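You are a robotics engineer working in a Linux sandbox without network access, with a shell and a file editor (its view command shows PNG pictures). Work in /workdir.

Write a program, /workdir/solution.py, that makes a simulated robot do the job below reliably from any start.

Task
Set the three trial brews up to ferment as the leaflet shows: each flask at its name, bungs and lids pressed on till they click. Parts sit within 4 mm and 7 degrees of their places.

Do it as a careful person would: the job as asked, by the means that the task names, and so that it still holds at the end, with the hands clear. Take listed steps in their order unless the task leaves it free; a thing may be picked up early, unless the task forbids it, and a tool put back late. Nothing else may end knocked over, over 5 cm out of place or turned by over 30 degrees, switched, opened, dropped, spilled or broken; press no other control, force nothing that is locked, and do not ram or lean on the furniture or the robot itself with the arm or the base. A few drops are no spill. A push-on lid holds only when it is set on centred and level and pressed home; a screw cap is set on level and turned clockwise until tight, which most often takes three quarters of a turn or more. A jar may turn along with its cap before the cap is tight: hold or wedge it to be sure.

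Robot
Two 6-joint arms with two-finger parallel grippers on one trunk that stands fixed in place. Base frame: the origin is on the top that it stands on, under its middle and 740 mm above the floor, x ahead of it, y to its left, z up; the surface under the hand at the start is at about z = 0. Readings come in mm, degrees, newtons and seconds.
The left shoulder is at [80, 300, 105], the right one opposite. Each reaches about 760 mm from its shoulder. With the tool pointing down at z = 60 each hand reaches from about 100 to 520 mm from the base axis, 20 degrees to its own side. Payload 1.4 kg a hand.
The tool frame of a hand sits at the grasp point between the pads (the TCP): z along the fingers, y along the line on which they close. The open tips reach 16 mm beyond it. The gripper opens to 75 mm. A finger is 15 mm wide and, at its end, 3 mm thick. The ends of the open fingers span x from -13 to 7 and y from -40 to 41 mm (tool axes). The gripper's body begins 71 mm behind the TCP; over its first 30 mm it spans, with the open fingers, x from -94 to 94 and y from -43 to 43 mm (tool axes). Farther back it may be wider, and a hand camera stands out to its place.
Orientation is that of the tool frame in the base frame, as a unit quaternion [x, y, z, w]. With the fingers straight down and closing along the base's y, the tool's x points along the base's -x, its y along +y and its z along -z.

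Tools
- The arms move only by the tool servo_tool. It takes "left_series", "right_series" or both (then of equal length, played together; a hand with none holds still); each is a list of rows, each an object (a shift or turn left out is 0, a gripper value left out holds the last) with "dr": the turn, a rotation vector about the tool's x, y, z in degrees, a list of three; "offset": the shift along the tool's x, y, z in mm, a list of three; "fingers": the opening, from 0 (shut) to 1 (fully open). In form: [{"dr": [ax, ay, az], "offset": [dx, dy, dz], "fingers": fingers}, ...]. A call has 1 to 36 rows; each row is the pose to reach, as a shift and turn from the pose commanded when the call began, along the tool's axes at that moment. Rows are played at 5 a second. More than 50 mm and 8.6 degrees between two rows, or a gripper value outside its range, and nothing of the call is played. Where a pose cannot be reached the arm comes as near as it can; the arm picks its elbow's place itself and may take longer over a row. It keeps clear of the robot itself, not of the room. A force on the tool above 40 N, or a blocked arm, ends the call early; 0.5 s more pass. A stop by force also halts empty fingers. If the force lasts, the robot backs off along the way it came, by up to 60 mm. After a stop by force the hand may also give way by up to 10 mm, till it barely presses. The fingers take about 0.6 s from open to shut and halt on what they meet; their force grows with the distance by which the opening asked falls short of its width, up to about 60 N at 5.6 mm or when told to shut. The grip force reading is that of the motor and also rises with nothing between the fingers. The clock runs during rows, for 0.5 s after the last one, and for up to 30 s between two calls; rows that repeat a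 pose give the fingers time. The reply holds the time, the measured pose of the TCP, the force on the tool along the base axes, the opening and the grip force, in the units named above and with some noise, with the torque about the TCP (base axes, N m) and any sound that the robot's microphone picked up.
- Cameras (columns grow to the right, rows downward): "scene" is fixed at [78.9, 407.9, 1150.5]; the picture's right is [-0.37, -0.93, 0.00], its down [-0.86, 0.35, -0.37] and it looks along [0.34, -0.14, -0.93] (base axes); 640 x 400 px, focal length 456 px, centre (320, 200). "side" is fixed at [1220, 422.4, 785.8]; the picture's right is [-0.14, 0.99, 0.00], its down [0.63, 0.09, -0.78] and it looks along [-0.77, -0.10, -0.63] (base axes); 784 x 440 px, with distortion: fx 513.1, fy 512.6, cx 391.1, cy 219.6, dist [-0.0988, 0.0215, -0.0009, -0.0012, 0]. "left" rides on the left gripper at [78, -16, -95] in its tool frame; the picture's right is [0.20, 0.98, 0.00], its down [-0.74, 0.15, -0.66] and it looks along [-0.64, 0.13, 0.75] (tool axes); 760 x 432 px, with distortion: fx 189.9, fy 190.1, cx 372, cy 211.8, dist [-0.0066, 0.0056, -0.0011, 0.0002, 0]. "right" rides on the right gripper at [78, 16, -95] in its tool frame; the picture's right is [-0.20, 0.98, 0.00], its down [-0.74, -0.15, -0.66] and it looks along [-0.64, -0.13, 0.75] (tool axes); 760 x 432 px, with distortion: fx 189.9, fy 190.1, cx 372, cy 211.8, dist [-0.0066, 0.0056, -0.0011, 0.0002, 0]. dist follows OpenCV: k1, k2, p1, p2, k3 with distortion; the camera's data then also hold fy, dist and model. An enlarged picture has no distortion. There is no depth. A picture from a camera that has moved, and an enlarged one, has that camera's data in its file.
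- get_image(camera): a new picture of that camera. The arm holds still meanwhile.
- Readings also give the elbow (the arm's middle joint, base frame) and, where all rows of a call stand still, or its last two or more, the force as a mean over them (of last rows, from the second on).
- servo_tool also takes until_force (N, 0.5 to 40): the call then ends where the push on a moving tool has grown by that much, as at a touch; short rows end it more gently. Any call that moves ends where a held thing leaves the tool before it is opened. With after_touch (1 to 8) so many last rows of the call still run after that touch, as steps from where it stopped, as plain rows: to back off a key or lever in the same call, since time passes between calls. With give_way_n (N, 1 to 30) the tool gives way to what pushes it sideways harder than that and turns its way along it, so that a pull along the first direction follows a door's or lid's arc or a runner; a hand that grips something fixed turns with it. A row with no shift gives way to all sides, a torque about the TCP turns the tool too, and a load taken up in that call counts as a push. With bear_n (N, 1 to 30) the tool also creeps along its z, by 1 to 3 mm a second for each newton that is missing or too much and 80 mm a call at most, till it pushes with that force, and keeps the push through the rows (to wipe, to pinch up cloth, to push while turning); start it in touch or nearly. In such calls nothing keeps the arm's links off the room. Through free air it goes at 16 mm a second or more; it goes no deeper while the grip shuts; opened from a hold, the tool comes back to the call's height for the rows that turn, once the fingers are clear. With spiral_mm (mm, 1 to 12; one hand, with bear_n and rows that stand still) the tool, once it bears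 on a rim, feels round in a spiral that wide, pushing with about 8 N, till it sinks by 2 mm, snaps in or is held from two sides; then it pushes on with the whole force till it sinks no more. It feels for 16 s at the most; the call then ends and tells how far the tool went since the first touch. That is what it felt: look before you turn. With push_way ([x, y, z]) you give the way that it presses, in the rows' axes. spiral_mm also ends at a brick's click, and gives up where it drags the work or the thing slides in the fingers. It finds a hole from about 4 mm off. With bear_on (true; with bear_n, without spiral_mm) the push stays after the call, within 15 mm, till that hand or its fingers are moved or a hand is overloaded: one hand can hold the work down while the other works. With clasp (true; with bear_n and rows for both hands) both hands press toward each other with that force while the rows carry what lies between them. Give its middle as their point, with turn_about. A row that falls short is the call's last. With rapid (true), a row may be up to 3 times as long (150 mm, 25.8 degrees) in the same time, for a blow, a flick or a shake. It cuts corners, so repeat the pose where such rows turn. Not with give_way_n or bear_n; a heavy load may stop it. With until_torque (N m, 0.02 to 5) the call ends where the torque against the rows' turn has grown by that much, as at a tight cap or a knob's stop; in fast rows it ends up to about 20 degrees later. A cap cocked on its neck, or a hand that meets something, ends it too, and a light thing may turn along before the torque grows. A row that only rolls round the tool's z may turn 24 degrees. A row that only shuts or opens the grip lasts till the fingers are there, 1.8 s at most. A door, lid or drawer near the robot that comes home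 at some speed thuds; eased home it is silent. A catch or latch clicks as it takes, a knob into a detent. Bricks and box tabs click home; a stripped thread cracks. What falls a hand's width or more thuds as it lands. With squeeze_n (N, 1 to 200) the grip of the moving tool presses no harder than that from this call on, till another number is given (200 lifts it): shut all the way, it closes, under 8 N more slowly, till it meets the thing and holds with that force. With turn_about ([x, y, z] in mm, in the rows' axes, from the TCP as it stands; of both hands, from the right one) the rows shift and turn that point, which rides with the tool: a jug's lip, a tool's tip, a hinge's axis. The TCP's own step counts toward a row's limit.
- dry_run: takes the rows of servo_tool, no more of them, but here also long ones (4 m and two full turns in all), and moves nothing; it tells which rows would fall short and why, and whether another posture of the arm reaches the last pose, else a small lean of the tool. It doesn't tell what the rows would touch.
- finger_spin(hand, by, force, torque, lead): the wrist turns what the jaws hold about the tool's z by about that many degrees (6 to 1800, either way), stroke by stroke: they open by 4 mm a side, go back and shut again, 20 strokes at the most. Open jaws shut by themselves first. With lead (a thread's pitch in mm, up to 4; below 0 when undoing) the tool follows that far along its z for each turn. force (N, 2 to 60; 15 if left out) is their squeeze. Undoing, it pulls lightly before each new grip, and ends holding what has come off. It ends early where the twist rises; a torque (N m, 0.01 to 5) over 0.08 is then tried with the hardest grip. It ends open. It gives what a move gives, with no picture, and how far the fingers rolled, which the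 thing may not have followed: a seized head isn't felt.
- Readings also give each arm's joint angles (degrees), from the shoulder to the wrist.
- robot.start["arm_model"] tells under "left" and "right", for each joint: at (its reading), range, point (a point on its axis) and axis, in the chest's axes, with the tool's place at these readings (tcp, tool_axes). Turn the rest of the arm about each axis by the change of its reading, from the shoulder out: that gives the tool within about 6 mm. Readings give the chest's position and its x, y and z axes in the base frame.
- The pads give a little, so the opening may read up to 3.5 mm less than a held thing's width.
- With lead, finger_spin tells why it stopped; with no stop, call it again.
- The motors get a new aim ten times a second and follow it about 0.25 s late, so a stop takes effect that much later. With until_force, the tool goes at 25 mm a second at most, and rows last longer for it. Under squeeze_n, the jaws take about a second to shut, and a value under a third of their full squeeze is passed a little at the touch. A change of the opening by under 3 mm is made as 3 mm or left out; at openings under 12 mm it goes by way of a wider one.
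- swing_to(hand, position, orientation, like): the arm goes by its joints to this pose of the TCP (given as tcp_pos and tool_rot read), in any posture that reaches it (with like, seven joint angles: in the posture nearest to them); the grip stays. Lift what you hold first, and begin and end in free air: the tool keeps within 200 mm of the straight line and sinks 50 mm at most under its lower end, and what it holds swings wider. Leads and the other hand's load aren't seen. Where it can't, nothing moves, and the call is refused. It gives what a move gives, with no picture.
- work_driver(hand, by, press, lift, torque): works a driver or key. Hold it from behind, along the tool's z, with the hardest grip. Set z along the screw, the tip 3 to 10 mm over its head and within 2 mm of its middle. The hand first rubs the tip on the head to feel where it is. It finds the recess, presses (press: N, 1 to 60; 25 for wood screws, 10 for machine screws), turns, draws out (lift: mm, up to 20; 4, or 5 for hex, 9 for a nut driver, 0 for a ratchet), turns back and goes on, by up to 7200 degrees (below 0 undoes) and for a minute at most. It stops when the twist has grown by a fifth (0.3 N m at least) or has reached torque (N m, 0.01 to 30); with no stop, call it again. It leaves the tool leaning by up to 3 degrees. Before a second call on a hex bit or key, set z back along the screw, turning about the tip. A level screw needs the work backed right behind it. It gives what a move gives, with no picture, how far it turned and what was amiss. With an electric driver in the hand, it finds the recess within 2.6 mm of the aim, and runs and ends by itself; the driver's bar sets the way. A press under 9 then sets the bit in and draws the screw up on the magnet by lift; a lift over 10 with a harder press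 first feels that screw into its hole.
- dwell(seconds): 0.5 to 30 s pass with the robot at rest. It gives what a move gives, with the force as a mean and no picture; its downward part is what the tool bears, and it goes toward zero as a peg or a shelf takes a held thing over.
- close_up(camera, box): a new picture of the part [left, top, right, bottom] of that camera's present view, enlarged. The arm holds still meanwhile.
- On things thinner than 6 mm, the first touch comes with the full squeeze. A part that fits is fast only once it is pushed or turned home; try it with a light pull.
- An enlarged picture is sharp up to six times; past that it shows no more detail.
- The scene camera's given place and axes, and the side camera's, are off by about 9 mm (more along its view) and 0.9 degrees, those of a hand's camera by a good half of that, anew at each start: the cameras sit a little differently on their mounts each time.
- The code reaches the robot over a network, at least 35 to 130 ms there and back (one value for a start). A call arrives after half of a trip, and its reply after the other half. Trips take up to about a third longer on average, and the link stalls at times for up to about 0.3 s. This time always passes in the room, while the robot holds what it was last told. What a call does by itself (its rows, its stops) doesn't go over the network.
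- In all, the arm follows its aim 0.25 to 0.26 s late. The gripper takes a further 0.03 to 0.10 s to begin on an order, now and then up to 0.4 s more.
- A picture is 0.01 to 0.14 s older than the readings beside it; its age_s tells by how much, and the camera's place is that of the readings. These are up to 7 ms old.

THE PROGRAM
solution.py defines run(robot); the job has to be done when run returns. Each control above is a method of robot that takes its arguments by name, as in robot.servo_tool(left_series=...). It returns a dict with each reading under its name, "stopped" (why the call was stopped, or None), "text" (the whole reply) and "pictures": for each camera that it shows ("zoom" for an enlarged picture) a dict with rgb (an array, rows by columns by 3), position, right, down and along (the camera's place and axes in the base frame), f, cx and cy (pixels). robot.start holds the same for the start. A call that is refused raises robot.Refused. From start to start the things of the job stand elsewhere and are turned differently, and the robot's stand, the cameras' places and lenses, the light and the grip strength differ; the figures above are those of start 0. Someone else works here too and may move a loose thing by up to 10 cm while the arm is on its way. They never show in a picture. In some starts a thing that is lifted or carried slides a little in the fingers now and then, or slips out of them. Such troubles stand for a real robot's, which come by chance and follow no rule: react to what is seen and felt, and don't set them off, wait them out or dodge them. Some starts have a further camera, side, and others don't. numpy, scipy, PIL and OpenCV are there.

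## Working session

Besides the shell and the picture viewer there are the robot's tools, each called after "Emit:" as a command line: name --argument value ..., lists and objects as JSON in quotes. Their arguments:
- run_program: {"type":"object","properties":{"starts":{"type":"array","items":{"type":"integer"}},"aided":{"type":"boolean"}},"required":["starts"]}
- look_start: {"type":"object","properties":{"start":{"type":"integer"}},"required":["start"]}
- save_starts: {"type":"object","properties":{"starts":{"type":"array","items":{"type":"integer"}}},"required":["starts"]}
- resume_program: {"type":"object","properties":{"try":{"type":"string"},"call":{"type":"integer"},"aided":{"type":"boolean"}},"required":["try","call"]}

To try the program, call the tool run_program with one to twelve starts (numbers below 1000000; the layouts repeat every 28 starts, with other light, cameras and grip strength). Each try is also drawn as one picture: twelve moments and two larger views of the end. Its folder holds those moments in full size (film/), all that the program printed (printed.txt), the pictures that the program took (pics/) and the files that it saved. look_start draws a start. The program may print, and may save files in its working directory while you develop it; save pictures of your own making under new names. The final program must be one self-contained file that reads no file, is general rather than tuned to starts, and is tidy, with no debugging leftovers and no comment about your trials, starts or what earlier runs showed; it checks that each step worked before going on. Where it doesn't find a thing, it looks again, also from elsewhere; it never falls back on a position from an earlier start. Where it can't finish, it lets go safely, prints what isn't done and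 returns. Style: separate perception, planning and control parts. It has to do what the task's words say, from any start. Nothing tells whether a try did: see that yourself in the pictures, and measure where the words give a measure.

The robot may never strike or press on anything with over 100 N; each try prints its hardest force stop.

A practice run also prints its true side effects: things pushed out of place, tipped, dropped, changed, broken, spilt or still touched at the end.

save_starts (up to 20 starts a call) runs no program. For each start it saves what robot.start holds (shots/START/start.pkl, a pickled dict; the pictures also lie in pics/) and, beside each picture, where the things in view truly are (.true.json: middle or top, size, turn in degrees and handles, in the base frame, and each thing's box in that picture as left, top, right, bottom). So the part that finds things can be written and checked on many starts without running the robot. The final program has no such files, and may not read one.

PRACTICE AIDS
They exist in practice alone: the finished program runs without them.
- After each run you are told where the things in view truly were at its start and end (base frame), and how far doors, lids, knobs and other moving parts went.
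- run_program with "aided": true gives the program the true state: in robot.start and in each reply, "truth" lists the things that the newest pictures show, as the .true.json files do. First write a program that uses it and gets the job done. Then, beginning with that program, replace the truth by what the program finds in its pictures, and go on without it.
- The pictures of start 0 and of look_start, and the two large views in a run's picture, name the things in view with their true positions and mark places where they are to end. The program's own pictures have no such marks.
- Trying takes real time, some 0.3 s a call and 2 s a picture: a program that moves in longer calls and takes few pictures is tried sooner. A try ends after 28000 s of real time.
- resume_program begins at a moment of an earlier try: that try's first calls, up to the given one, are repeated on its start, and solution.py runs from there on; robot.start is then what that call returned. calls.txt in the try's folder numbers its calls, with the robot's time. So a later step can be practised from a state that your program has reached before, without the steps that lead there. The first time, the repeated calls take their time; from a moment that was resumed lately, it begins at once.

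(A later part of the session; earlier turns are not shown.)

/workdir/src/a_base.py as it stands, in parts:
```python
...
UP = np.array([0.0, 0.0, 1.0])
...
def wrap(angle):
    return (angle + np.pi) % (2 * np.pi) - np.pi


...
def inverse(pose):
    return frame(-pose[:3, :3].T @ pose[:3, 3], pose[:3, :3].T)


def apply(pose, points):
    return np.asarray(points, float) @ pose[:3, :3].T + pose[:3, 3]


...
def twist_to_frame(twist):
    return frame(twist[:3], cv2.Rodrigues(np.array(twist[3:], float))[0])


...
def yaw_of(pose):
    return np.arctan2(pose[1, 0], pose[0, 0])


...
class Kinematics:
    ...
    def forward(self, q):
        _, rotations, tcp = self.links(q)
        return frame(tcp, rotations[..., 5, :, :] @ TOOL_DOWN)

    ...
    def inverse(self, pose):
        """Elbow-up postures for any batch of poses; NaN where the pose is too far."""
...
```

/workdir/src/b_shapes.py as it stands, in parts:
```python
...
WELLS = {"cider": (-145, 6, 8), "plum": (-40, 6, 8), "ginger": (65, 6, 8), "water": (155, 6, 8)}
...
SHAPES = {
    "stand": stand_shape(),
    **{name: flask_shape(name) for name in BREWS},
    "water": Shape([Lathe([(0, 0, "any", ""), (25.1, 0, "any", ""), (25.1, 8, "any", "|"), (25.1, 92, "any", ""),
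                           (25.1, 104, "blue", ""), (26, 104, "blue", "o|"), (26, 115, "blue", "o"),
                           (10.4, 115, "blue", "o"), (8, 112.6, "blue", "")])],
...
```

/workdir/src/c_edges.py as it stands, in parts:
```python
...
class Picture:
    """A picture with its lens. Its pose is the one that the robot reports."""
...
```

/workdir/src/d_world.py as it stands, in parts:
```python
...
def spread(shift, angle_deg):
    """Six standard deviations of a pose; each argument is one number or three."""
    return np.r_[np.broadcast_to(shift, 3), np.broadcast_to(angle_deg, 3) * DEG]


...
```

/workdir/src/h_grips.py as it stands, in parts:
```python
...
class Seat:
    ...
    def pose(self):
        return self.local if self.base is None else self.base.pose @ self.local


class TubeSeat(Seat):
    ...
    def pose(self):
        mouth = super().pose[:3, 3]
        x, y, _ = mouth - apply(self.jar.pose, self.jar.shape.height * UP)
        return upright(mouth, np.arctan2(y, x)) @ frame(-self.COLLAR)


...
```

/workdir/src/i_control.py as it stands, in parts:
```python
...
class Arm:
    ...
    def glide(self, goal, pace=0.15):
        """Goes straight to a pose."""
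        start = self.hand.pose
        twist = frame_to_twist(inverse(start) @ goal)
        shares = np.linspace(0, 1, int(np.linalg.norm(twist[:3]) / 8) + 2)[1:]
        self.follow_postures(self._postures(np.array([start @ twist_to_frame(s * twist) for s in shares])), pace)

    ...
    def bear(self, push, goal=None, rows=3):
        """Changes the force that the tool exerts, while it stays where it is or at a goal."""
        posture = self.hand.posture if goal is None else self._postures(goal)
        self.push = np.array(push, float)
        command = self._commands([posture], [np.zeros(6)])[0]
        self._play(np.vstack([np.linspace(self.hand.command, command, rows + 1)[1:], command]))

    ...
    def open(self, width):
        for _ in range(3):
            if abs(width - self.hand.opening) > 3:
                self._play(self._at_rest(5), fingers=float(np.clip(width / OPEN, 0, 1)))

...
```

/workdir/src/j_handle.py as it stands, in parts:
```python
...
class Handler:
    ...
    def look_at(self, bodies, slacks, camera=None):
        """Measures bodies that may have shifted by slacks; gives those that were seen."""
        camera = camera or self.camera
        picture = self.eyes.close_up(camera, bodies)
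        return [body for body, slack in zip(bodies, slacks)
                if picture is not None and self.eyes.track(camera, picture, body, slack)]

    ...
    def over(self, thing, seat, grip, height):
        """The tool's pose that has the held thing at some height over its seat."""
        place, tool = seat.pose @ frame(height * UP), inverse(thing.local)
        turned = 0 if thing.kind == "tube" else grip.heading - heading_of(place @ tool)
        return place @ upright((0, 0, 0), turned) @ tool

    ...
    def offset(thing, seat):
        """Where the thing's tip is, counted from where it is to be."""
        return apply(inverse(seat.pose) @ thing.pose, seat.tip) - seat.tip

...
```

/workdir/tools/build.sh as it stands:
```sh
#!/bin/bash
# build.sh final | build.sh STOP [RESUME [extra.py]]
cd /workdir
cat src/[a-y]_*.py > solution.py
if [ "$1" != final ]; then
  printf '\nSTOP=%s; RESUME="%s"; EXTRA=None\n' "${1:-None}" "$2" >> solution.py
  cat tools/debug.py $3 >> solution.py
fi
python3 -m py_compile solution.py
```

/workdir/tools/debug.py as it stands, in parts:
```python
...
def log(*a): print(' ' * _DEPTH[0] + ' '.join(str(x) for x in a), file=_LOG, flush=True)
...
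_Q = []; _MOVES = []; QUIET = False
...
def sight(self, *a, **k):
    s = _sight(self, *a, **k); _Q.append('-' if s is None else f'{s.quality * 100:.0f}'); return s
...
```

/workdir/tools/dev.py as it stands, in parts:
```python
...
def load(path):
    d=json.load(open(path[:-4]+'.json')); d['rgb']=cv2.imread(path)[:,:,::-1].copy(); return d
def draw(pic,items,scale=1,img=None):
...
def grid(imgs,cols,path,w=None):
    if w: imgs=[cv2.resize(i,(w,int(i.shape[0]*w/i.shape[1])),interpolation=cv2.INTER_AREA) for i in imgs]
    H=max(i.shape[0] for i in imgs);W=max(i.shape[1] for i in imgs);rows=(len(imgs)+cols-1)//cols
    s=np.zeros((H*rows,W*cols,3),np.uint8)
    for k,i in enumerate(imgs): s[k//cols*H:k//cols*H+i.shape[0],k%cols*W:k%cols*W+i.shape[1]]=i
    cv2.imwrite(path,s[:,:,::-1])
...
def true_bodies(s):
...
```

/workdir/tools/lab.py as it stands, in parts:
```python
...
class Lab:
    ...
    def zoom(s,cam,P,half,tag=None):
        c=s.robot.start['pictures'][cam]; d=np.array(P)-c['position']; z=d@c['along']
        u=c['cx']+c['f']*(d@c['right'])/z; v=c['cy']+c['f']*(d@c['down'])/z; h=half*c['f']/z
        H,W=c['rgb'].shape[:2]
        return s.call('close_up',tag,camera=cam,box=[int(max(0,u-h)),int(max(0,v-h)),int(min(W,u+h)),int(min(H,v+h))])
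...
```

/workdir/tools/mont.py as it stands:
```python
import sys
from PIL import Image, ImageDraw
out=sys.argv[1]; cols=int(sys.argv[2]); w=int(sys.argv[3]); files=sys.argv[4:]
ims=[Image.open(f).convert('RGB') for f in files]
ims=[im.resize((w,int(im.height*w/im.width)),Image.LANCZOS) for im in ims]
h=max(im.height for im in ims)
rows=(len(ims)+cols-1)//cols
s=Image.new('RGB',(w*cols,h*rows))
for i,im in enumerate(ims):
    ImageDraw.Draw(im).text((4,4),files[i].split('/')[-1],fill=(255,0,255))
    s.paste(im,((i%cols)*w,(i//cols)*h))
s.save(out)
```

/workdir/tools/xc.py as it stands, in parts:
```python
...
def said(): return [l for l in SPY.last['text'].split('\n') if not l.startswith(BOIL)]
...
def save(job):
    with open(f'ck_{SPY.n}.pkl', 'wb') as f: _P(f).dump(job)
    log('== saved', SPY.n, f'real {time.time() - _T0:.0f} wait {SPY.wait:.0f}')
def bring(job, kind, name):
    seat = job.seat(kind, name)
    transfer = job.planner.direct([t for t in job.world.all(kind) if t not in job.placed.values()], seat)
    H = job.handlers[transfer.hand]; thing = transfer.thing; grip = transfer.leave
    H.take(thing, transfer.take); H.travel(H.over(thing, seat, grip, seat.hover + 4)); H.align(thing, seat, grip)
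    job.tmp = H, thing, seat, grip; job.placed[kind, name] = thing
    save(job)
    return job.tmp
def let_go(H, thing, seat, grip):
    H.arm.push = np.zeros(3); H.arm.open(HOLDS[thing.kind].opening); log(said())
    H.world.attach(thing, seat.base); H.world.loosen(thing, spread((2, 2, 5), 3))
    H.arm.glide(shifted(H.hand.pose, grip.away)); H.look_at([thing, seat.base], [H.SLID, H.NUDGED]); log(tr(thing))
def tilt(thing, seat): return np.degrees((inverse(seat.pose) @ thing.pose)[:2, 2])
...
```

```bash
cd /workdir && cat $(ls -d runs/* | tail -1)/log.txt | grep -v '^\[\]' | grep -v come_in | cut -c1-250
```

```text
[292 t0] take float h-53/p35/s0.99
 [293 t375] travel 
 [295] round left st ho pl gi wa li bu fl 
 [296] left float True 88/85 local [249.7  36.1  -0.6] tilt 0.1
 [297] glide miss [-1.9  2.5 -2. ] dq [ -9 -15  38  28   6  -7] z 40.8
 [299] left float True 79/67 local [249.7  36.9  -0.6] tilt 0.2
 [300] shut 20.2 12.1
 [301] glide miss [ 0.7  1.5 -2.3] dq [ 20  -5  61 -61  10  -5] z 60.5
 [302] left float True 86/84 local [14.7  0.6 30.1] tilt 1.7
[302 t389] travel 
[303 t394] align float  h-24/p35/s1.00
 [304] round left tu pl ci cu cu bu 
 [305] scene float False -/- local [14.7  0.6 30.1] tilt 0.4
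 [305] scene cup False -/- local [ 0.5 -0.1  5.9] tilt 0.7
 [306] left float True 79/79 local [14.6  0.7 30.2] tilt 0.5
 [306] left cup True 82/82 local [ 0.6 -0.   5.8] tilt 0.6
 [308] left float True 73/73 local [14.6  0.7 30.2] tilt 0.3
 [308] left cup True 80/80 local [ 0.6 -0.   5.8] tilt 0.5
 [310] left float True 81/81 local [14.5  0.6 30.3] tilt 0.6
 [310] left cup True 79/79 local [ 0.6 -0.   5.8] tilt 0.5
 [312] left float True 80/80 local [14.5  0.6 30.2] tilt 0.6
 [312] left cup True 80/80 local [ 0.6 -0.   5.8] tilt 0.5
 [314] left float True 80/80 local [14.5  0.6 30.2] tilt 0.4
 [314] left cup True 81/82 local [ 0.6 -0.   5.8] tilt 0.5
 offset [-0.7  0.1 59.9] true [('ginger b', [396.0, 163.0, 86.0], [8.0, 163.0]), ('airlock ', [396.0, 164.0, 195.0], [153.0, 237.0]), ('airlock ', [393.0, 165.0, 261.0], [246.0, 276.0]), ('bored bu', [396.0, 163.0, 161.0], [147.0, 175.0])]
== saved 314 real 85 wait 32
[315] glide miss [ 0.2 -0.1  1.3] dq [  8   7 -35  15 -17   4] z 268.5
   off [ 0.  -0.4 49.7] tilt [-0.2 -0. ] F [0.8, -0.9, 1.3] w 20.2 q ['78', '77', '83', '83'] [([396.0, 164.0, 195.0], [153.0, 237.0]), ([393.0, 164.0, 251.0], [236.0, 266.0]), ([396.0, 163.0, 161.0], [147.0, 175.0])] []
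[317] glide miss [ 0.3  1.1 -0.6] dq [ 29   9  -3  12 -21   3] z 259.6
   off [-0.3 -0.5 40.6] tilt [-0.   0.1] F [1.6, -1.4, 1.9] w 20.2 q ['77', '76', '80', '80'] [([396.0, 164.0, 195.0], [153.0, 237.0]), ([393.0, 164.0, 242.0], [226.0, 257.0]), ([396.0, 163.0, 161.0], [147.0, 175.0])] []
[320] glide miss [ 0.4 -1.3 -2. ] dq [-27  21  23 -14  22  24] z 287.6
[321] left float False -/- local [ 0.  0. 32.] tilt 0.5
[('ginger b', [396.0, 163.0, 86.0], [8.0, 163.0]), ('airlock ', [396.0, 164.0, 195.0], [153.0, 237.0]), ('airlock ', [394.0, 164.0, 203.0], [188.0, 218.0]), ('bored bu', [396.0, 163.0, 161.0], [147.0, 175.0])]
== saved 322 real 95 wait 41
[322 t414] take lid h-99/p35/s0.94
 [323 t417] travel 
 [325] round left ho cu bu bu fl 
 [326] left lid True 62/63 local [135.9 -40.8  -0.4] tilt 0.0
 [327] glide miss [ 0.5  1.2 -1. ] dq [ 7  9  4 18 14 -6] z 29.0
 [329] left lid True 64/62 local [135.  -41.   -0.4] tilt 0.1
 [331] left lid True 65/64 local [134.8 -41.1  -0.5] tilt 0.1
 [333] left lid True 65/63 local [134.5 -41.1  -0.5] tilt 0.1
 [334] shut 40.6 28.9
 [335] glide miss [ 0.1  1.3 -2.1] dq [  6  -6  55 -45   1  -1] z 47.6
 [336] left lid True 68/68 local [ 8.8  0.1 18.4] tilt 0.8
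[336 t436] travel 
[337 t441] align lid  h-24/p35/s0.99
 [338] round left tu pl ci cu cu bu bu 
 [339] scene lid False -/- local [ 8.8  0.2 18.5] tilt 1.0
 [339] scene cup False -/- local [0.7 0.  5.8] tilt 0.4
 [340] left lid True 74/74 local [ 9.   0.2 18.1] tilt 0.8
 [340] left cup True 81/81 local [0.7 0.  5.8] tilt 0.4
 [342] left lid True 74/74 local [ 9.1  0.2 18. ] tilt 0.5
 [342] left cup True 79/78 local [0.7 0.  5.8] tilt 0.4
 [344] left lid True 76/76 local [ 9.2  0.2 17.9] tilt 0.5
 [344] left cup True 79/80 local [0.7 0.  5.8] tilt 0.4
 [346] left lid True 77/76 local [ 9.2  0.2 17.9] tilt 0.4
 [346] left cup True 77/78 local [0.7 0.  5.8] tilt 0.4
 [348] left lid True 75/74 local [ 9.2  0.2 17.9] tilt 0.4
 [348] left cup True 79/79 local [0.7 0.  5.8] tilt 0.4
 offset [-0.6 -0.1 17.4] true [('ginger b', [396.0, 163.0, 86.0], [8.0, 163.0]), ('airlock ', [396.0, 164.0, 195.0], [153.0, 237.0]), ('airlock ', [394.0, 164.0, 203.0], [188.0, 218.0]), ('bored bu', [396.0, 163.0, 161.0], [147.0, 175.0]), ('airlock 
== saved 348 real 133 wait 76
[349] glide miss [-0.6 -0.6 -0.8] dq [-27  -6  22  -6  31   6] z 259.1
   off [-0.3 -1.4 11.3] tilt [ 0.2 -0.3] F [2.6, 0.2, 2.8] w 40.6 q ['73', '73', '80', '78'] [([396.0, 164.0, 195.0], [153.0, 237.0]), ([394.0, 164.0, 203.0], [188.0, 218.0]), ([396.0, 163.0, 161.0], [147.0, 175.0]), ([392.0, 164.0, 245.0], [239.0, 2
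[351] glide miss [ 2.2 -0.8  0. ] dq [  4 -12  39 -88  -7  -7] z 256.9
   off [ 2.2 -0.5  9.2] tilt [-0.5 -0.4] F [1.9, -1.2, 3.3] w 40.6 q ['75', '75', '84', '81'] [([396.0, 163.0, 195.0], [153.0, 238.0]), ([394.0, 164.0, 203.0], [188.0, 218.0]), ([396.0, 163.0, 161.0], [147.0, 175.0]), ([395.0, 162.0, 243.0], [236.0, 
[353] glide miss [ 0.9 -1.3 -0.4] dq [-18 -20  50 -73  10  -1] z 253.3
   off [ 1.1 -0.6  5.9] tilt [-0.4 -0.4] F [0.9, -0.8, 2.0] w 40.6 q ['72', '72', '77', '70'] [([396.0, 163.0, 195.0], [153.0, 237.0]), ([394.0, 163.0, 203.0], [188.0, 218.0]), ([396.0, 163.0, 161.0], [147.0, 175.0]), ([394.0, 163.0, 239.0], [233.0, 
[355] glide miss [ 2.1 -1.3 -0. ] dq [-17   1  22 -75  23   8] z 250.7
   off [2.1 0.6 3.1] tilt [-0.3 -0.5] F [0.2, 0.3, 0.9] w 40.6 q ['73', '73', '72', '76'] [([396.0, 163.0, 195.0], [153.0, 237.0]), ([393.0, 163.0, 203.0], [187.0, 219.0]), ([396.0, 163.0, 161.0], [147.0, 175.0]), ([395.0, 162.0, 236.0], [230.0, 242.
[357] bear [-0. -0. -4.] [387.9 164.9 250.8] F [0.9, 0.9, 2.3]
   off [1.4 0.6 3.4] tilt [-0.3 -0.6] F [0.9, 0.9, 2.3] w 40.6 q ['74', '74', '79', '78'] [([396.0, 163.0, 195.0], [153.0, 237.0]), ([393.0, 163.0, 203.0], [188.0, 219.0]), ([396.0, 163.0, 161.0], [147.0, 175.0]), ([395.0, 162.0, 236.0], [230.0, 242.
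[359] bear [-0. -0. -8.] [388.5 166.9 251.2] F [0.6, 0.3, 7.0]
   off [1.  0.8 3.5] tilt [-0.5 -0.4] F [0.6, 0.3, 7.0] w 40.6 q ['75', '75', '78', '75'] [([395.0, 163.0, 195.0], [153.0, 237.0]), ([393.0, 163.0, 203.0], [188.0, 219.0]), ([396.0, 163.0, 161.0], [147.0, 175.0]), ([395.0, 163.0, 236.0], [230.0, 242.
[361] bear [ -0.  -0. -12.] [387.5 165.  250.8] F [-1.2, 0.7, 8.6]
   off [1.2 0.4 3.4] tilt [-0.4 -0.4] F [-1.2, 0.7, 8.6] w 40.6 q ['75', '76', '79', '77'] [([396.0, 163.0, 195.0], [153.0, 237.0]), ([393.0, 163.0, 203.0], [187.0, 219.0]), ([396.0, 163.0, 161.0], [147.0, 175.0]), ([395.0, 163.0, 236.0], [230.0, 242
[363] bear [ -0.  -0. -16.] [386.9 165.4 251.6] F [0.2, 1.0, 16.9]
   off [ 0.3 -0.3  4.4] tilt [-0.5 -0.4] F [0.2, 1.0, 16.9] w 40.6 q ['73', '73', '80', '78'] [([396.0, 163.0, 195.0], [153.0, 237.0]), ([393.0, 163.0, 203.0], [187.0, 218.0]), ([396.0, 163.0, 161.0], [147.0, 175.0]), ([395.0, 163.0, 236.0], [230.0, 
[365] bear [ -0.  -0. -20.] [387.7 166.6 251.5] F [-0.5, 0.2, 17.5]
   off [0.3 0.3 3.3] tilt [-0.3 -0.3] F [-0.5, 0.2, 17.5] w 40.6 q ['76', '76', '81', '79'] [([396.0, 163.0, 195.0], [153.0, 237.0]), ([393.0, 163.0, 203.0], [187.0, 219.0]), ([396.0, 163.0, 161.0], [147.0, 175.0]), ([396.0, 163.0, 235.0], [229.0, 24
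[367] bear [0 0 0] [389.3 166.5 249.9] F [2.5, 0.0, 1.8]
[369] glide miss [ 0.6 -1.5 -1.5] dq [-22  20  16 -21   5   9] z 277.3
[370] left lid True 53/55 local [ 2.2  3.  74.5] tilt 0.7
[370] left cup True 67/69 local [ 0.6 -0.1  5.6] tilt 0.1
[('ginger b', [396.0, 163.0, 86.0], [8.0, 163.0]), ('airlock ', [396.0, 162.0, 195.0], [153.0, 237.0]), ('airlock ', [393.0, 162.0, 203.0], [188.0, 218.0]), ('bored bu', [396.0, 163.0, 161.0], [147.0, 175.0]), ('airlock ', [396.0, 162.0, 235.0], [229
== saved 370 real 171 wait 113
```

```bash
cd /workdir && cat >> tools/dev.py <<'EOF'
class _U(pickle.Unpickler):
    def persistent_load(s, p): return None if p in ('robot','none') else SHAPES[p[6:]] if p[:6] == 'shape:' else globals()[p[6:]]
def checkpoint(path): return _U(open(path,'rb')).load()
def picture_at(run, job, side='left', which=-1):
    cam=job.eyes.cameras[side]; want=(cam.parent.kinematics.forward(cam.parent.read)@cam.mount)[:3,3]
    fs=[f for f in sorted(glob.glob(run+'/pics/*zoom.json')) if np.linalg.norm(json.load(open(f))['position']-want)<.4]
    return Picture(load(fs[which][:-5]+'.png'),cam.balance), fs
EOF
cat > tools/t26.py <<'EOF'
exec(open('/workdir/tools/dev.py').read())
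imgs=[]
for run,n,keys in (('025',314,('float','cup','bung')),('025',348,('lid','cup','bung')),('024',270,('cup','bung')),('024',292,('cup','bung'))):
    job=checkpoint(f'runs/{run}_start0/ck_{n}.pkl'); pic,fs=picture_at(f'runs/{run}_start0',job); cam=job.eyes.cameras['left']; items=[]
    print(run,n,fs)
    for k in keys:
        b=job.placed[k,'ginger']; s=job.eyes.sight(cam,pic,b,slack=spread(2.5,1.5))
        if s is None: continue
        free=s.pose@twist_to_frame(np.linalg.solve(s.information+np.diag(1/spread(10,(3,3,1))**2),s.information@s.twist))
        mid=apply(cam.pose@free,b.shape.middle); print('  ',k,round(s.quality,2),'free',mid,'believed',apply(b.pose,b.shape.middle),'dist',np.linalg.norm(mid-cam.pose[:3,3]).round(1),'axis',np.degrees((cam.pose@free)[:2,2]))
        items.append((b.looks if b.kind!='bung' else b.shape,free,(255,0,255)))
    imgs.append(draw(pic,items))
grid(imgs,2,'out/m.png',700)
EOF
python3 tools/t26.py
```

```text
025 314 ['runs/025_start0/pics/360_zoom.json']
   float 0.8 free [390.27 167.41 260.94] believed [390.3  167.43 260.88] dist 133.8 axis [-0.6   0.02]
   cup 0.81 free [390.93 166.47 195.97] believed [390.97 166.48 195.98] dist 171.2 axis [-0.17  0.33]
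   bung 0.64 free [392.04 165.73 161.3 ] believed [391.59 165.89 162.2 ] dist 197.7 axis [-0.67  0.47]
025 348 ['runs/025_start0/pics/396_zoom.json']
   lid 0.74 free [387.87 165.78 251.14] believed [387.9  165.73 251.11] dist 130.0 axis [-0.05  0.44]
   cup 0.78 free [389.66 164.48 194.48] believed [388.45 164.97 195.99] dist 161.1 axis [ 0.86 -0.07]
   bung 0.69 free [389.36 164.28 161.49] believed [389.07 164.38 162.21] dist 184.0 axis [-0.23  0.56]
024 270 ['runs/024_start0/pics/311_zoom.json']
   cup 0.63 free [389.89 160.14 226.47] believed [390.37 160.   226.2 ] dist 129.6 axis [-1.42  0.73]
   bung 0.85 free [390.93 159.38 161.99] believed [391.05 159.34 161.9 ] dist 166.7 axis [-0.97  0.31]
024 292 ['runs/024_start0/pics/335_zoom.json']
   cup 0.79 free [389.43 160.52 196.29] believed [389.5  160.51 196.26] dist 172.5 axis [-0.42  0.36]
   bung 0.71 free [390.5  159.68 161.88] believed [390.44 159.55 162.11] dist 191.7 axis [-0.25  0.34]
```

View /workdir/out/m.png

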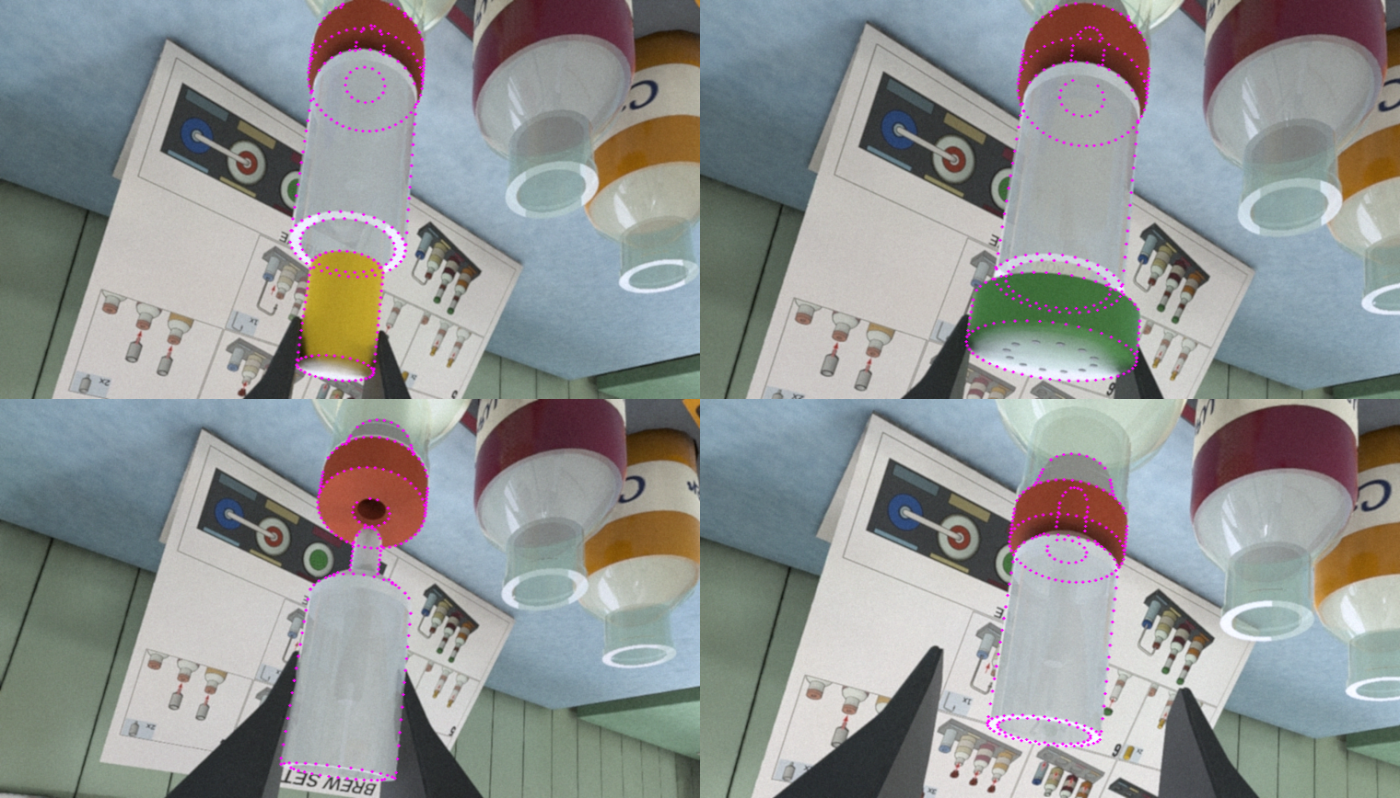

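```bash
cd /workdir && grep -A1 -E '^\[36[35]\]' runs/025_start0/log.txt | cut -c230-; tail -2 runs/025_start0/log.txt | cut -c200-; grep "offset" runs/025_start0/log.txt | tail -1 | cut -c200-; ls runs/025_start0/pics/*zoom.png | tail -30 | tr '\n' ' '
```

```text
3.0, 236.0], [230.0, 242.0])] []

0, 235.0], [229.0, 241.0])] ['heard: snap']
, 175.0]), ('airlock ', [396.0, 162.0, 235.0], [229.0, 241.0])]

 [396.0, 163.0, 161.0], [147.0, 175.0]), ('airlock ', [393.0, 165.0, 251.0], [245.0, 258.0])]
runs/025_start0/pics/351_zoom.png runs/025_start0/pics/353_zoom.png runs/025_start0/pics/355_zoom.png runs/025_start0/pics/358_zoom.png runs/025_start0/pics/360_zoom.png runs/025_start0/pics/362_zoom.png runs/025_start0/pics/364_zoom.png runs/025_start0/pics/367_zoom.png runs/025_start0/pics/368_zoom.png runs/025_start0/pics/372_zoom.png runs/025_start0/pics/376_zoom.png runs/025_start0/pics/378_zoom.png runs/025_start0/pics/380_zoom.png runs/025_start0/pics/383_zoom.png runs/025_start0/pics/386_zoom.png runs/025_start0/pics/387_zoom.png runs/025_start0/pics/389_zoom.png runs/025_start0/pics/391_zoom.png runs/025_start0/pics/394_zoom.png runs/025_start0/pics/396_zoom.png runs/025_start0/pics/398_zoom.png runs/025_start0/pics/400_zoom.png runs/025_start0/pics/402_zoom.png runs/025_start0/pics/404_zoom.png runs/025_start0/pics/406_zoom.png runs/025_start0/pics/408_zoom.png runs/025_start0/pics/410_zoom.png runs/025_start0/pics/412_zoom.png runs/025_start0/pics/414_zoom.png runs/025_start0/pics/419_zoom.png 
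```

```bash
cd /workdir && cat > tools/x9.py <<'EOF'
def tr(thing): return [(t['name'][:4], t['centre'], t['foot_top_z'], t['yaw']) for t in SPY.truth or [] if t['name'][:4] in ('blow', 'catc') or t['name'][:4] == 'bore' and t['centre'][2] > 100]
def show(job):
    H, thing, seat, grip = job.tmp; words = said()
    H.look_at([thing, *seat.bases], [H.SLID] + [H.NUDGED] * len(seat.bases))
    log('   off', H.offset(thing, seat), 'long', (inverse(seat.pose) @ thing.pose)[:3, 3], 'tilt', tilt(thing, seat), 'F', SPY.last['left_force'], 'q', _Q[-6:], [t[1:] for t in tr(thing) if t[0] == 'blow'], words)
def EXTRA(job):
    global QUIET
    let_go(*job.tmp)
    H, thing, seat, grip = bring(job, 'tube', 'ginger'); arm = H.arm; QUIET = True
    for h in (60, 45, 30, 24, 16, 8, 2):
        arm.glide(H.over(thing, seat, grip, h), 0.05); show(job)
    arm.bias = np.zeros(6)
    for force in (4, 8):
        arm.bear(-force * UP, H.over(thing, seat, grip, H.offset(thing, seat)[2])); show(job)
    arm.bear((0, 0, 0), rows=5); QUIET = False; let_go(*job.tmp); save(job)
EOF
tools/build.sh None /workdir/runs/023_start0/ck_243.pkl "tools/xc.py tools/x9.py"
```

```text
(no output)
```

Emit:
resume_program --try "runs/023_start0" --call 243 --aided true

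```text
start 0: the program ran to its end; ended at 385 s after 53 calls; force stops 0; side effects: none; picture: runs/026_start0/film.png
truly, at the start (base frame, mm): flask stand middle [441.0, 209.0, 12.0], turned -139.0 degrees; cider flask middle [576.0, 471.0, 78.0], turned -145.0 degrees; plum wine flask middle [725.0, 341.0, 78.0], turned -140.0 degrees; ginger beer flask middle [659.0, 579.0, 78.0], turned -106.0 degrees; catch jar middle [628.0, 212.0, 58.0], turned -134.0 degrees; airlock cup middle [347.0, -98.0, 52.0], turned -99.0 degrees; airlock float middle [253.0, 36.0, 15.0], turned -136.0 degrees; airlock cup middle [335.0, -167.0, 52.0], turned -99.0 degrees; airlock float middle [94.0, 69.0, 15.0], turned -147.0 degrees; blow-off tube middle [370.0, -247.0, 88.0], turned 173.0 degrees; bored bung middle [391.0, -5.0, 14.0], turned -153.0 degrees; bored bung middle [277.0, -21.0, 14.0], turned -101.0 degrees; bored bung middle [168.0, -124.0, 14.0], turned -133.0 degrees; airlock lid middle [141.0, -39.0, 6.0], turned -133.0 degrees; airlock lid middle [128.0, -183.0, 6.0], turned -140.0 degrees; airlock holder middle [335.0, -172.0, 35.0], turned -99.0 degrees
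truly, at the end (base frame, mm): flask stand middle [441.0, 209.0, 12.0], turned -139.0 degrees; cider flask middle [555.0, 299.0, 86.0], turned -163.0 degrees; plum wine flask middle [473.0, 231.0, 86.0], turned -168.0 degrees; ginger beer flask middle [396.0, 163.0, 86.0], turned -145.0 degrees; catch jar middle [328.0, 105.0, 66.0], turned -167.0 degrees; airlock cup middle [348.0, -101.0, 52.0], turned -99.0 degrees; airlock float middle [253.0, 36.0, 15.0], turned -136.0 degrees; airlock cup middle [337.0, -170.0, 52.0], turned -99.0 degrees; airlock float middle [94.0, 69.0, 15.0], turned -147.0 degrees; blow-off tube middle [375.0, 85.0, 115.0], turned 157.0 degrees; bored bung middle [391.0, -5.0, 14.0], turned -153.0 degrees; bored bung middle [396.0, 163.0, 162.0], turned -55.0 degrees; bored bung middle [168.0, -124.0, 14.0], turned -133.0 degrees; airlock lid middle [141.0, -39.0, 6.0], turned -133.0 degrees; airlock lid middle [128.0, -183.0, 6.0], turned -140.0 degrees; airlock holder middle [336.0, -174.0, 35.0], turned -99.0 degrees
calls 296 sim 385 real 111 wait 102
```

```bash
cd /workdir && cat $(ls -d runs/* | tail -1)/log.txt | grep -v '^\[\]' | grep -v -E 'come_in|bung True|water True' | cut -c1-250
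```

```text
[245] glide miss [ 1.7 -0.3 -2.3] dq [  0  20  37 -56  12  -4] z 209.2
[246] left ginger True 55/55 local [64.8  5.3  7.6] tilt 0.2
[('catc', [328.0, 102.0, 66.0], [8.0, 123.0], -163.0), ('blow', [370.0, -247.0, 88.0], [4.0, 172.0], 173.0), ('bore', [396.0, 163.0, 162.0], [148.0, 176.0], -55.0)]
[246 t313] take tube h-74/p80/s0.74
 [247 t316] travel 
 [249] round left tu cu 
 [250] left tube True 78/77 local [69.9 -0.6  5.7] tilt 1.2
 [251] glide miss [-0.9  1.8 -2.4] dq [ -4 -22  43  31   7 -29] z 149.0
 [253] left tube True 63/65 local [70.  -0.6  5.7] tilt 1.3
 [255] left tube True 67/68 local [70.1 -0.7  5.8] tilt 1.4
 [257] left tube True 67/68 local [70.2 -0.7  5.8] tilt 1.4
 [258] shut 8.2 32.9
 [259] glide miss [-0.7 -0.7 -3.6] dq [-10  31  -7  28   0  -7] z 217.1
 [260] left tube False 35/37 local [132.2   0.1  25.2] tilt 1.9
[260 t337] travel 
[261 t341] align tube  h-26/p80/s0.73
 [262] round left pl ci bu 
 [263] scene tube False 2/2 local [132.1   0.1  25.1] tilt 0.6
 [263] scene water False -/- local [154.9   7.3   7.8] tilt 0.1
 [264] left tube False 28/29 local [132.1   0.1  25.1] tilt 0.6
 [264] left water False -/- local [154.9   7.3   7.8] tilt 0.1
 [266] left tube False 24/27 local [132.1   0.1  25.1] tilt 0.5
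 [266] left water False -/- local [154.9   7.3   7.8] tilt 0.1
 [268] left tube False 28/23 local [132.2   0.1  25.1] tilt 0.2
 [268] left water False -/- local [154.9   7.3   7.8] tilt 0.1
 [270] left tube False 28/29 local [132.2   0.1  25.1] tilt 0.1
 [270] left water False -/- local [154.9   7.3   7.8] tilt 0.1
 [272] left tube False 27/27 local [132.2   0.1  25.1] tilt 0.2
 [272] left water False -/- local [154.9   7.3   7.8] tilt 0.1
 [274] left tube False 30/27 local [132.2   0.1  25. ] tilt 0.4
 [274] left water False -/- local [154.9   7.3   7.8] tilt 0.1
 offset [-0.6 -1.2 71.9] true [('catch ja', [328.0, 102.0, 66.0], [8.0, 123.0])]
== saved 274 real 60 wait 54
[275] glide miss [-0.7 -1.   3.2] dq [-20 -21  -7 -41  -1   3] z 258.1
[276] left tube False 26/28 local [132.2   0.1  25.1] tilt 0.7
[276] left water False -/- local [154.9   7.3   7.8] tilt 0.1
   off [-1.8 -1.4 62.1] long [-1.7 -2.1 62. ] tilt [-0.1  0.7] F [-0.1, -1.2, 2.6] q ['26', '28', '88', '88', '-', '-'] [([375.0, 85.0, 207.0], [122.0, 293.0], 160.0)] []
[277] glide miss [ 0.9 -2.1 17.6] dq [ -12  -71  -61 -233    0  -18] z 257.5
[278] left tube False 27/31 local [132.2   0.1  25.1] tilt 3.5
[278] left water False -/- local [154.9   7.3   7.8] tilt 0.1
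   off [-1.1 -5.  62.2] long [ -0.7 -10.6  62. ] tilt [-0.2  3.5] F [-0.4, -1.3, 3.7] q ['27', '31', '84', '85', '-', '-'] [([379.0, 83.0, 209.0], [121.0, 297.0], 161.0)] []
[279] glide miss [ 1.  -2.9 10.8] dq [ -35    0  -72 -127   30  -10] z 235.7
[280] left tube False 27/30 local [132.2   0.1  25.1] tilt 1.9
[280] left water False -/- local [154.9   7.3   7.8] tilt 0.1
   off [-1.  -3.9 40.1] long [-0.6 -7.  39.8] tilt [-0.2  1.9] F [-0.2, -0.9, 1.3] q ['27', '30', '85', '84', '-', '-'] [([378.0, 84.0, 186.0], [99.0, 272.0], 161.0)] []
[281] glide miss [-1.3  0.5 -2.3] dq [-19 -26  39  13  15   9] z 216.6
[282] left tube False 26/29 local [132.1   0.1  25.1] tilt 0.3
   off [-2.1  0.7 20.8] long [-2.5  0.9 21.1] tilt [ 0.2 -0.1] F [0.5, -0.9, 0.7] q ['26', '29', '83', '83', '89', '89'] [([374.0, 87.0, 165.0], [80.0, 250.0], 160.0)] []
[283] glide miss [-1.3 -0.1 -0.8] dq [-21 -16   4  37   8  15] z 210.4
[284] left tube False 24/28 local [132.5   0.1  24.8] tilt 0.3
   off [-1.9  0.5 14.3] long [-2.   0.8 14.4] tilt [ 0.1 -0.2] F [-2.1, 0.5, 2.3] q ['24', '28', '56', '52', '86', '86'] [([373.0, 87.0, 158.0], [74.0, 243.0], 160.0)] []
[285] glide miss [-1.6 -0.7 -1.9] dq [-33 -15  34  -4  -3 -39] z 201.6
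[286] left tube False 21/25 local [132.7   0.2  24.7] tilt 0.5
[286] left bung False 21/26 local [ -0.3   0.4 140.1] tilt 0.8
   off [-2.3 -0.4  6.4] long [-1.6  0.6  5.8] tilt [-0.4 -0.2] F [-1.6, -0.4, 1.4] q ['21', '25', '21', '26', '75', '74'] [([373.0, 86.0, 150.0], [65.0, 235.0], 160.0)] []
[287] glide miss [-0.6 -0.3 -0.5] dq [ 10 -17  18  -5 -52 -30] z 197.0
[288] left tube False 25/25 local [132.8   0.2  24.7] tilt 0.3
[288] left bung False 17/20 local [ -0.3   0.4 140.1] tilt 0.8
   off [-1.5 -0.6  1.2] long [-1.   0.3  0.8] tilt [-0.3 -0.1] F [-0.8, -0.1, 1.6] q ['25', '25', '17', '20', '71', '71'] [([374.0, 87.0, 145.0], [60.0, 230.0], 160.0)] []
[289] bear [-0. -0. -4.] [315.9 104.7 185.5] F [-1.6, 0.4, 1.2]
[290] left tube False 24/29 local [132.8   0.1  24.7] tilt 2.4
[290] left bung False 21/21 local [ -0.3   0.4 140.1] tilt 0.8
   off [ -1.    4.4 -11.6] long [ -1.5   8.8 -11.1] tilt [ 0.3 -2.4] F [-1.6, 0.4, 1.2] q ['24', '29', '21', '21', '92', '91'] [([370.0, 91.0, 131.0], [48.0, 214.0], 160.0)] []
[291] bear [-0. -0. -8.] [316.7 102.8 183. ] F [-1.3, -0.4, 8.3]
[292] left tube False 23/33 local [132.9   0.1  24.7] tilt 1.1
[292] left bung False 5/13 local [ -0.4   0.4 140.1] tilt 0.8
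   off [ -2.6   0.6 -12.5] long [ -3.    3.5 -12.1] tilt [ 0.2 -0.9] F [-1.3, -0.4, 8.3] q ['23', '33', '5', '13', '90', '92'] [([371.0, 91.0, 131.0], [47.0, 214.0], 159.0)] []
[293] bear [0 0 0] [317.5 103.3 185.6] F [0.7, 1.4, -1.2]
[295] glide miss [ 0.   0.5 -2.6] dq [  2  -8  48 -24  -2 -41] z 212.9
[296] left tube False 40/42 local [ 30.4  85.  -97.8] tilt 0.7
[('catc', [328.0, 105.0, 66.0], [8.0, 123.0], -167.0), ('blow', [375.0, 85.0, 115.0], [20.0, 209.0], 157.0), ('bore', [396.0, 163.0, 162.0], [148.0, 176.0], -55.0)]
== saved 296 real 111 wait 102
```

```bash
cd /workdir && ls runs/026_start0/pics/*.png | head -16 | tr '\n' ' '; python3 tools/mont.py out/m.png 3 460 $(ls runs/026_start0/pics/*.png | sed -n '3,4p;7,11p') runs/026_start0/film/0[46]*.png
```

```text
runs/026_start0/pics/283_zoom.png runs/026_start0/pics/286_zoom.png runs/026_start0/pics/289_left.png runs/026_start0/pics/290_zoom.png runs/026_start0/pics/294_zoom.png runs/026_start0/pics/296_zoom.png runs/026_start0/pics/298_zoom.png runs/026_start0/pics/301_zoom.png runs/026_start0/pics/303_left.png runs/026_start0/pics/304_zoom.png runs/026_start0/pics/305_zoom.png runs/026_start0/pics/308_zoom.png runs/026_start0/pics/310_zoom.png runs/026_start0/pics/312_zoom.png runs/026_start0/pics/314_zoom.png runs/026_start0/pics/316_zoom.png 
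```

View /workdir/out/m.png

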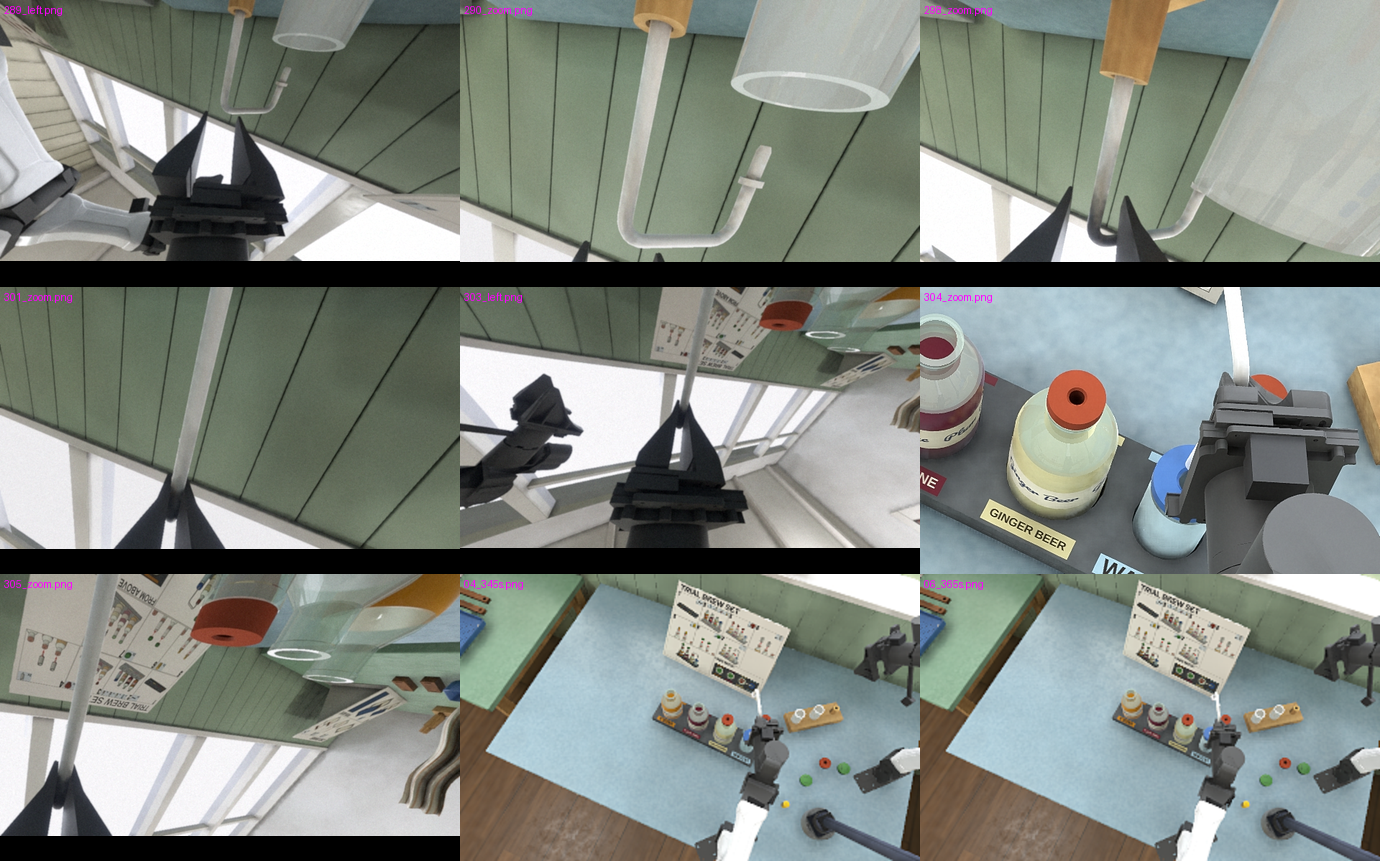

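```bash
cd /workdir && cat tools/t22.py; python3 - <<'EOF'
exec(open('/workdir/tools/dev.py').read())
for s in range(28):
    B=dict(true_bodies(s)); st=B['stand']; tube=B['tube']; jar=apply(st,WELLS['water']); row=f'{s:2d} tube-holder {np.degrees(wrap(yaw_of(tube)-yaw_of(B["holder"]))) if "holder" in B else 0:5.0f}'
    for y in (300,-300):
        for p,yaw in ((tube[:3,3],yaw_of(tube)),(jar,yaw_of(st)+np.pi)):
            d=p[:2]-(60,y); row+=f' | r{np.linalg.norm(d):4.0f} sw{np.degrees(wrap(yaw-np.arctan2(d[1],d[0]))):5.0f}'
        row+='  ||'
    print(row)
EOF
```

```text
exec(open('/workdir/tools/dev.py').read())
FOUND=pickle.load(open('out/found.pkl','rb'))
def world(n):
    W=World(); B=true_bodies(n); kinds=[k for k,_ in B]
    if 'holder' not in kinds:
        c=[T for k,T in B if k=='cup']; tb=[T for k,T in B if k=='tube'][0]; c.sort(key=lambda T:-np.linalg.norm(T[:2,3]-tb[:2,3])); d=unit(c[1][:3,3]-c[0][:3,3])
        B.append(('holder',upright((c[1][:3,3]+5*d)*(1,1,0),np.arctan2(d[1],d[0]))))
    if 'leaflet' not in kinds:
        L=[T for k,T in FOUND[n] if k=='leaflet']
        if L: B.append(('leaflet',upright(L[0][:3,3]*(1,1,0),yaw_of(L[0]))))
    for k,T in B: W.things.append(W.add(Body(k,T),spread(1,1)))
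    for side,h in W.hands.items(): h.errors[:]=0; h.read=h.command=np.radians([0,-5,-25,-5,0,0])
    W.hands['right'].read=W.hands['right'].command=np.radians([-60 if n!=27 else -170,-5,-25,-5,0,0])
    return W
def put(W,thing,seat): W.reset(thing,seat.pose if seat.base is None else inverse(seat.base.pose)@seat.pose,seat.base,spread(1,1))
if __name__=='__main__':
  for n in map(int,sys.argv[1:]):
    W=world(n); P=Planner(W); t=time.time(); line=f'{n:2d}'
    def do(things,seat):
        global line
        T=P.direct(things,seat)
        if T is None: line+=f' {things[0].kind[:2]}:NONE'; th=things[0]
        else: line+=f" {T.thing.kind[:2]}{'R' if T.hand.side=='right' else ''}:"+(f'{T.score*100:.0f}/{np.degrees(T.take.pitch):.0f}' if T.score>0 else 'XX'); th=T.thing
        put(W,th,seat); return th
    free=lambda k:[b for b in W.all(k) if b.parent is None]
    for v in ('water','ginger','plum','cider'): do(W.all(v),well_seat(W.one('stand'),v))
    bu={v:do(free('bung'),bung_seat(W.one(v))) for v in BREWS[::-1]}
    cu={v:do(free('cup'),cup_seat(bu[v])) for v in ('plum','cider')}
    for v in cu: do(free('float'),float_seat(cu[v]))
    for v in cu: do(free('lid'),lid_seat(cu[v]))
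    do(W.all('tube'),TubeSeat(bu['ginger'],W.one('water')))
    print(line,round(time.time()-t),flush=True)
 0 tube-holder    92 | r 602 sw   57 | r 333 sw   77  || | r 270 sw  -20 | r 484 sw  -15  ||
 1 tube-holder     0 | r 470 sw   32 | r 227 sw  127  || | r 495 sw  -45 | r 507 sw   24  ||
 2 tube-holder    90 | r 488 sw    8 | r 310 sw   88  || | r 346 sw  -83 | r 449 sw  -15  ||
 3 tube-holder    90 | r 440 sw   21 | r 270 sw   73  || | r 341 sw  -79 | r 543 sw  -15  ||
 4 tube-holder    90 | r 436 sw   -9 | r 280 sw   68  || | r 281 sw -120 | r 534 sw  -21  ||
 5 tube-holder    95 | r 494 sw   24 | r 324 sw   92  || | r 215 sw  -85 | r 453 sw   -8  ||
 6 tube-holder    90 | r 496 sw   11 | r 309 sw   92  || | r 332 sw  -79 | r 463 sw   -8  ||
 7 tube-holder    90 | r 497 sw   34 | r 285 sw   70  || | r 331 sw  -57 | r 526 sw  -21  ||
 8 tube-holder    91 | r 482 sw    8 | r 284 sw   68  || | r 314 sw  -88 | r 512 sw  -26  ||
 9 tube-holder    90 | r 483 sw   16 | r 301 sw   62  || | r 356 sw  -74 | r 530 sw  -26  ||
10 tube-holder    90 | r 549 sw   37 | r 302 sw   66  || | r 309 sw  -47 | r 538 sw  -21  ||
11 tube-holder     0 | r 606 sw   62 | r 281 sw  128  || | r 497 sw   -3 | r 484 sw   29  ||
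12 tube-holder    90 | r 519 sw   48 | r 315 sw   78  || | r 295 sw  -43 | r 498 sw  -14  ||
13 tube-holder    90 | r 508 sw    5 | r 336 sw   85  || | r 338 sw  -83 | r 496 sw   -5  ||
14 tube-holder    90 | r 419 sw   18 | r 304 sw   74  || | r 264 sw -103 | r 524 sw  -15  ||
15 tube-holder    90 | r 458 sw  -15 | r 316 sw   83  || | r 342 sw -111 | r 486 sw  -11  ||
16 tube-holder    90 | r 495 sw   35 | r 312 sw   75  || | r 292 sw  -61 | r 529 sw  -12  ||
17 tube-holder    90 | r 468 sw   -3 | r 299 sw   66  || | r 275 sw -108 | r 531 sw  -22  ||
18 tube-holder    90 | r 411 sw  -16 | r 313 sw   81  || | r 295 sw -132 | r 543 sw   -4  ||
19 tube-holder    90 | r 514 sw   57 | r 291 sw   77  || | r 249 sw  -41 | r 558 sw   -6  ||
20 tube-holder    90 | r 491 sw   34 | r 345 sw   89  || | r 226 sw  -74 | r 543 sw    8  ||
21 tube-holder    90 | r 459 sw    4 | r 318 sw   86  || | r 319 sw  -95 | r 470 sw  -11  ||
22 tube-holder    90 | r 448 sw    9 | r 317 sw   78  || | r 310 sw  -94 | r 504 sw  -13  ||
23 tube-holder    90 | r 512 sw   19 | r 317 sw   95  || | r 299 sw  -73 | r 459 sw   -5  ||
24 tube-holder    85 | r 538 sw   40 | r 243 sw   66  || | r 256 sw  -51 | r 514 sw  -32  ||
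25 tube-holder    90 | r 504 sw   28 | r 313 sw   79  || | r 273 sw  -68 | r 487 sw  -16  ||
26 tube-holder    90 | r 440 sw   37 | r 323 sw   75  || | r 227 sw  -88 | r 537 sw  -10  ||
27 tube-holder     0 | r 400 sw  -28 | r 320 sw   51  || | r 234 sw -169 | r 431 sw  -54  ||
```

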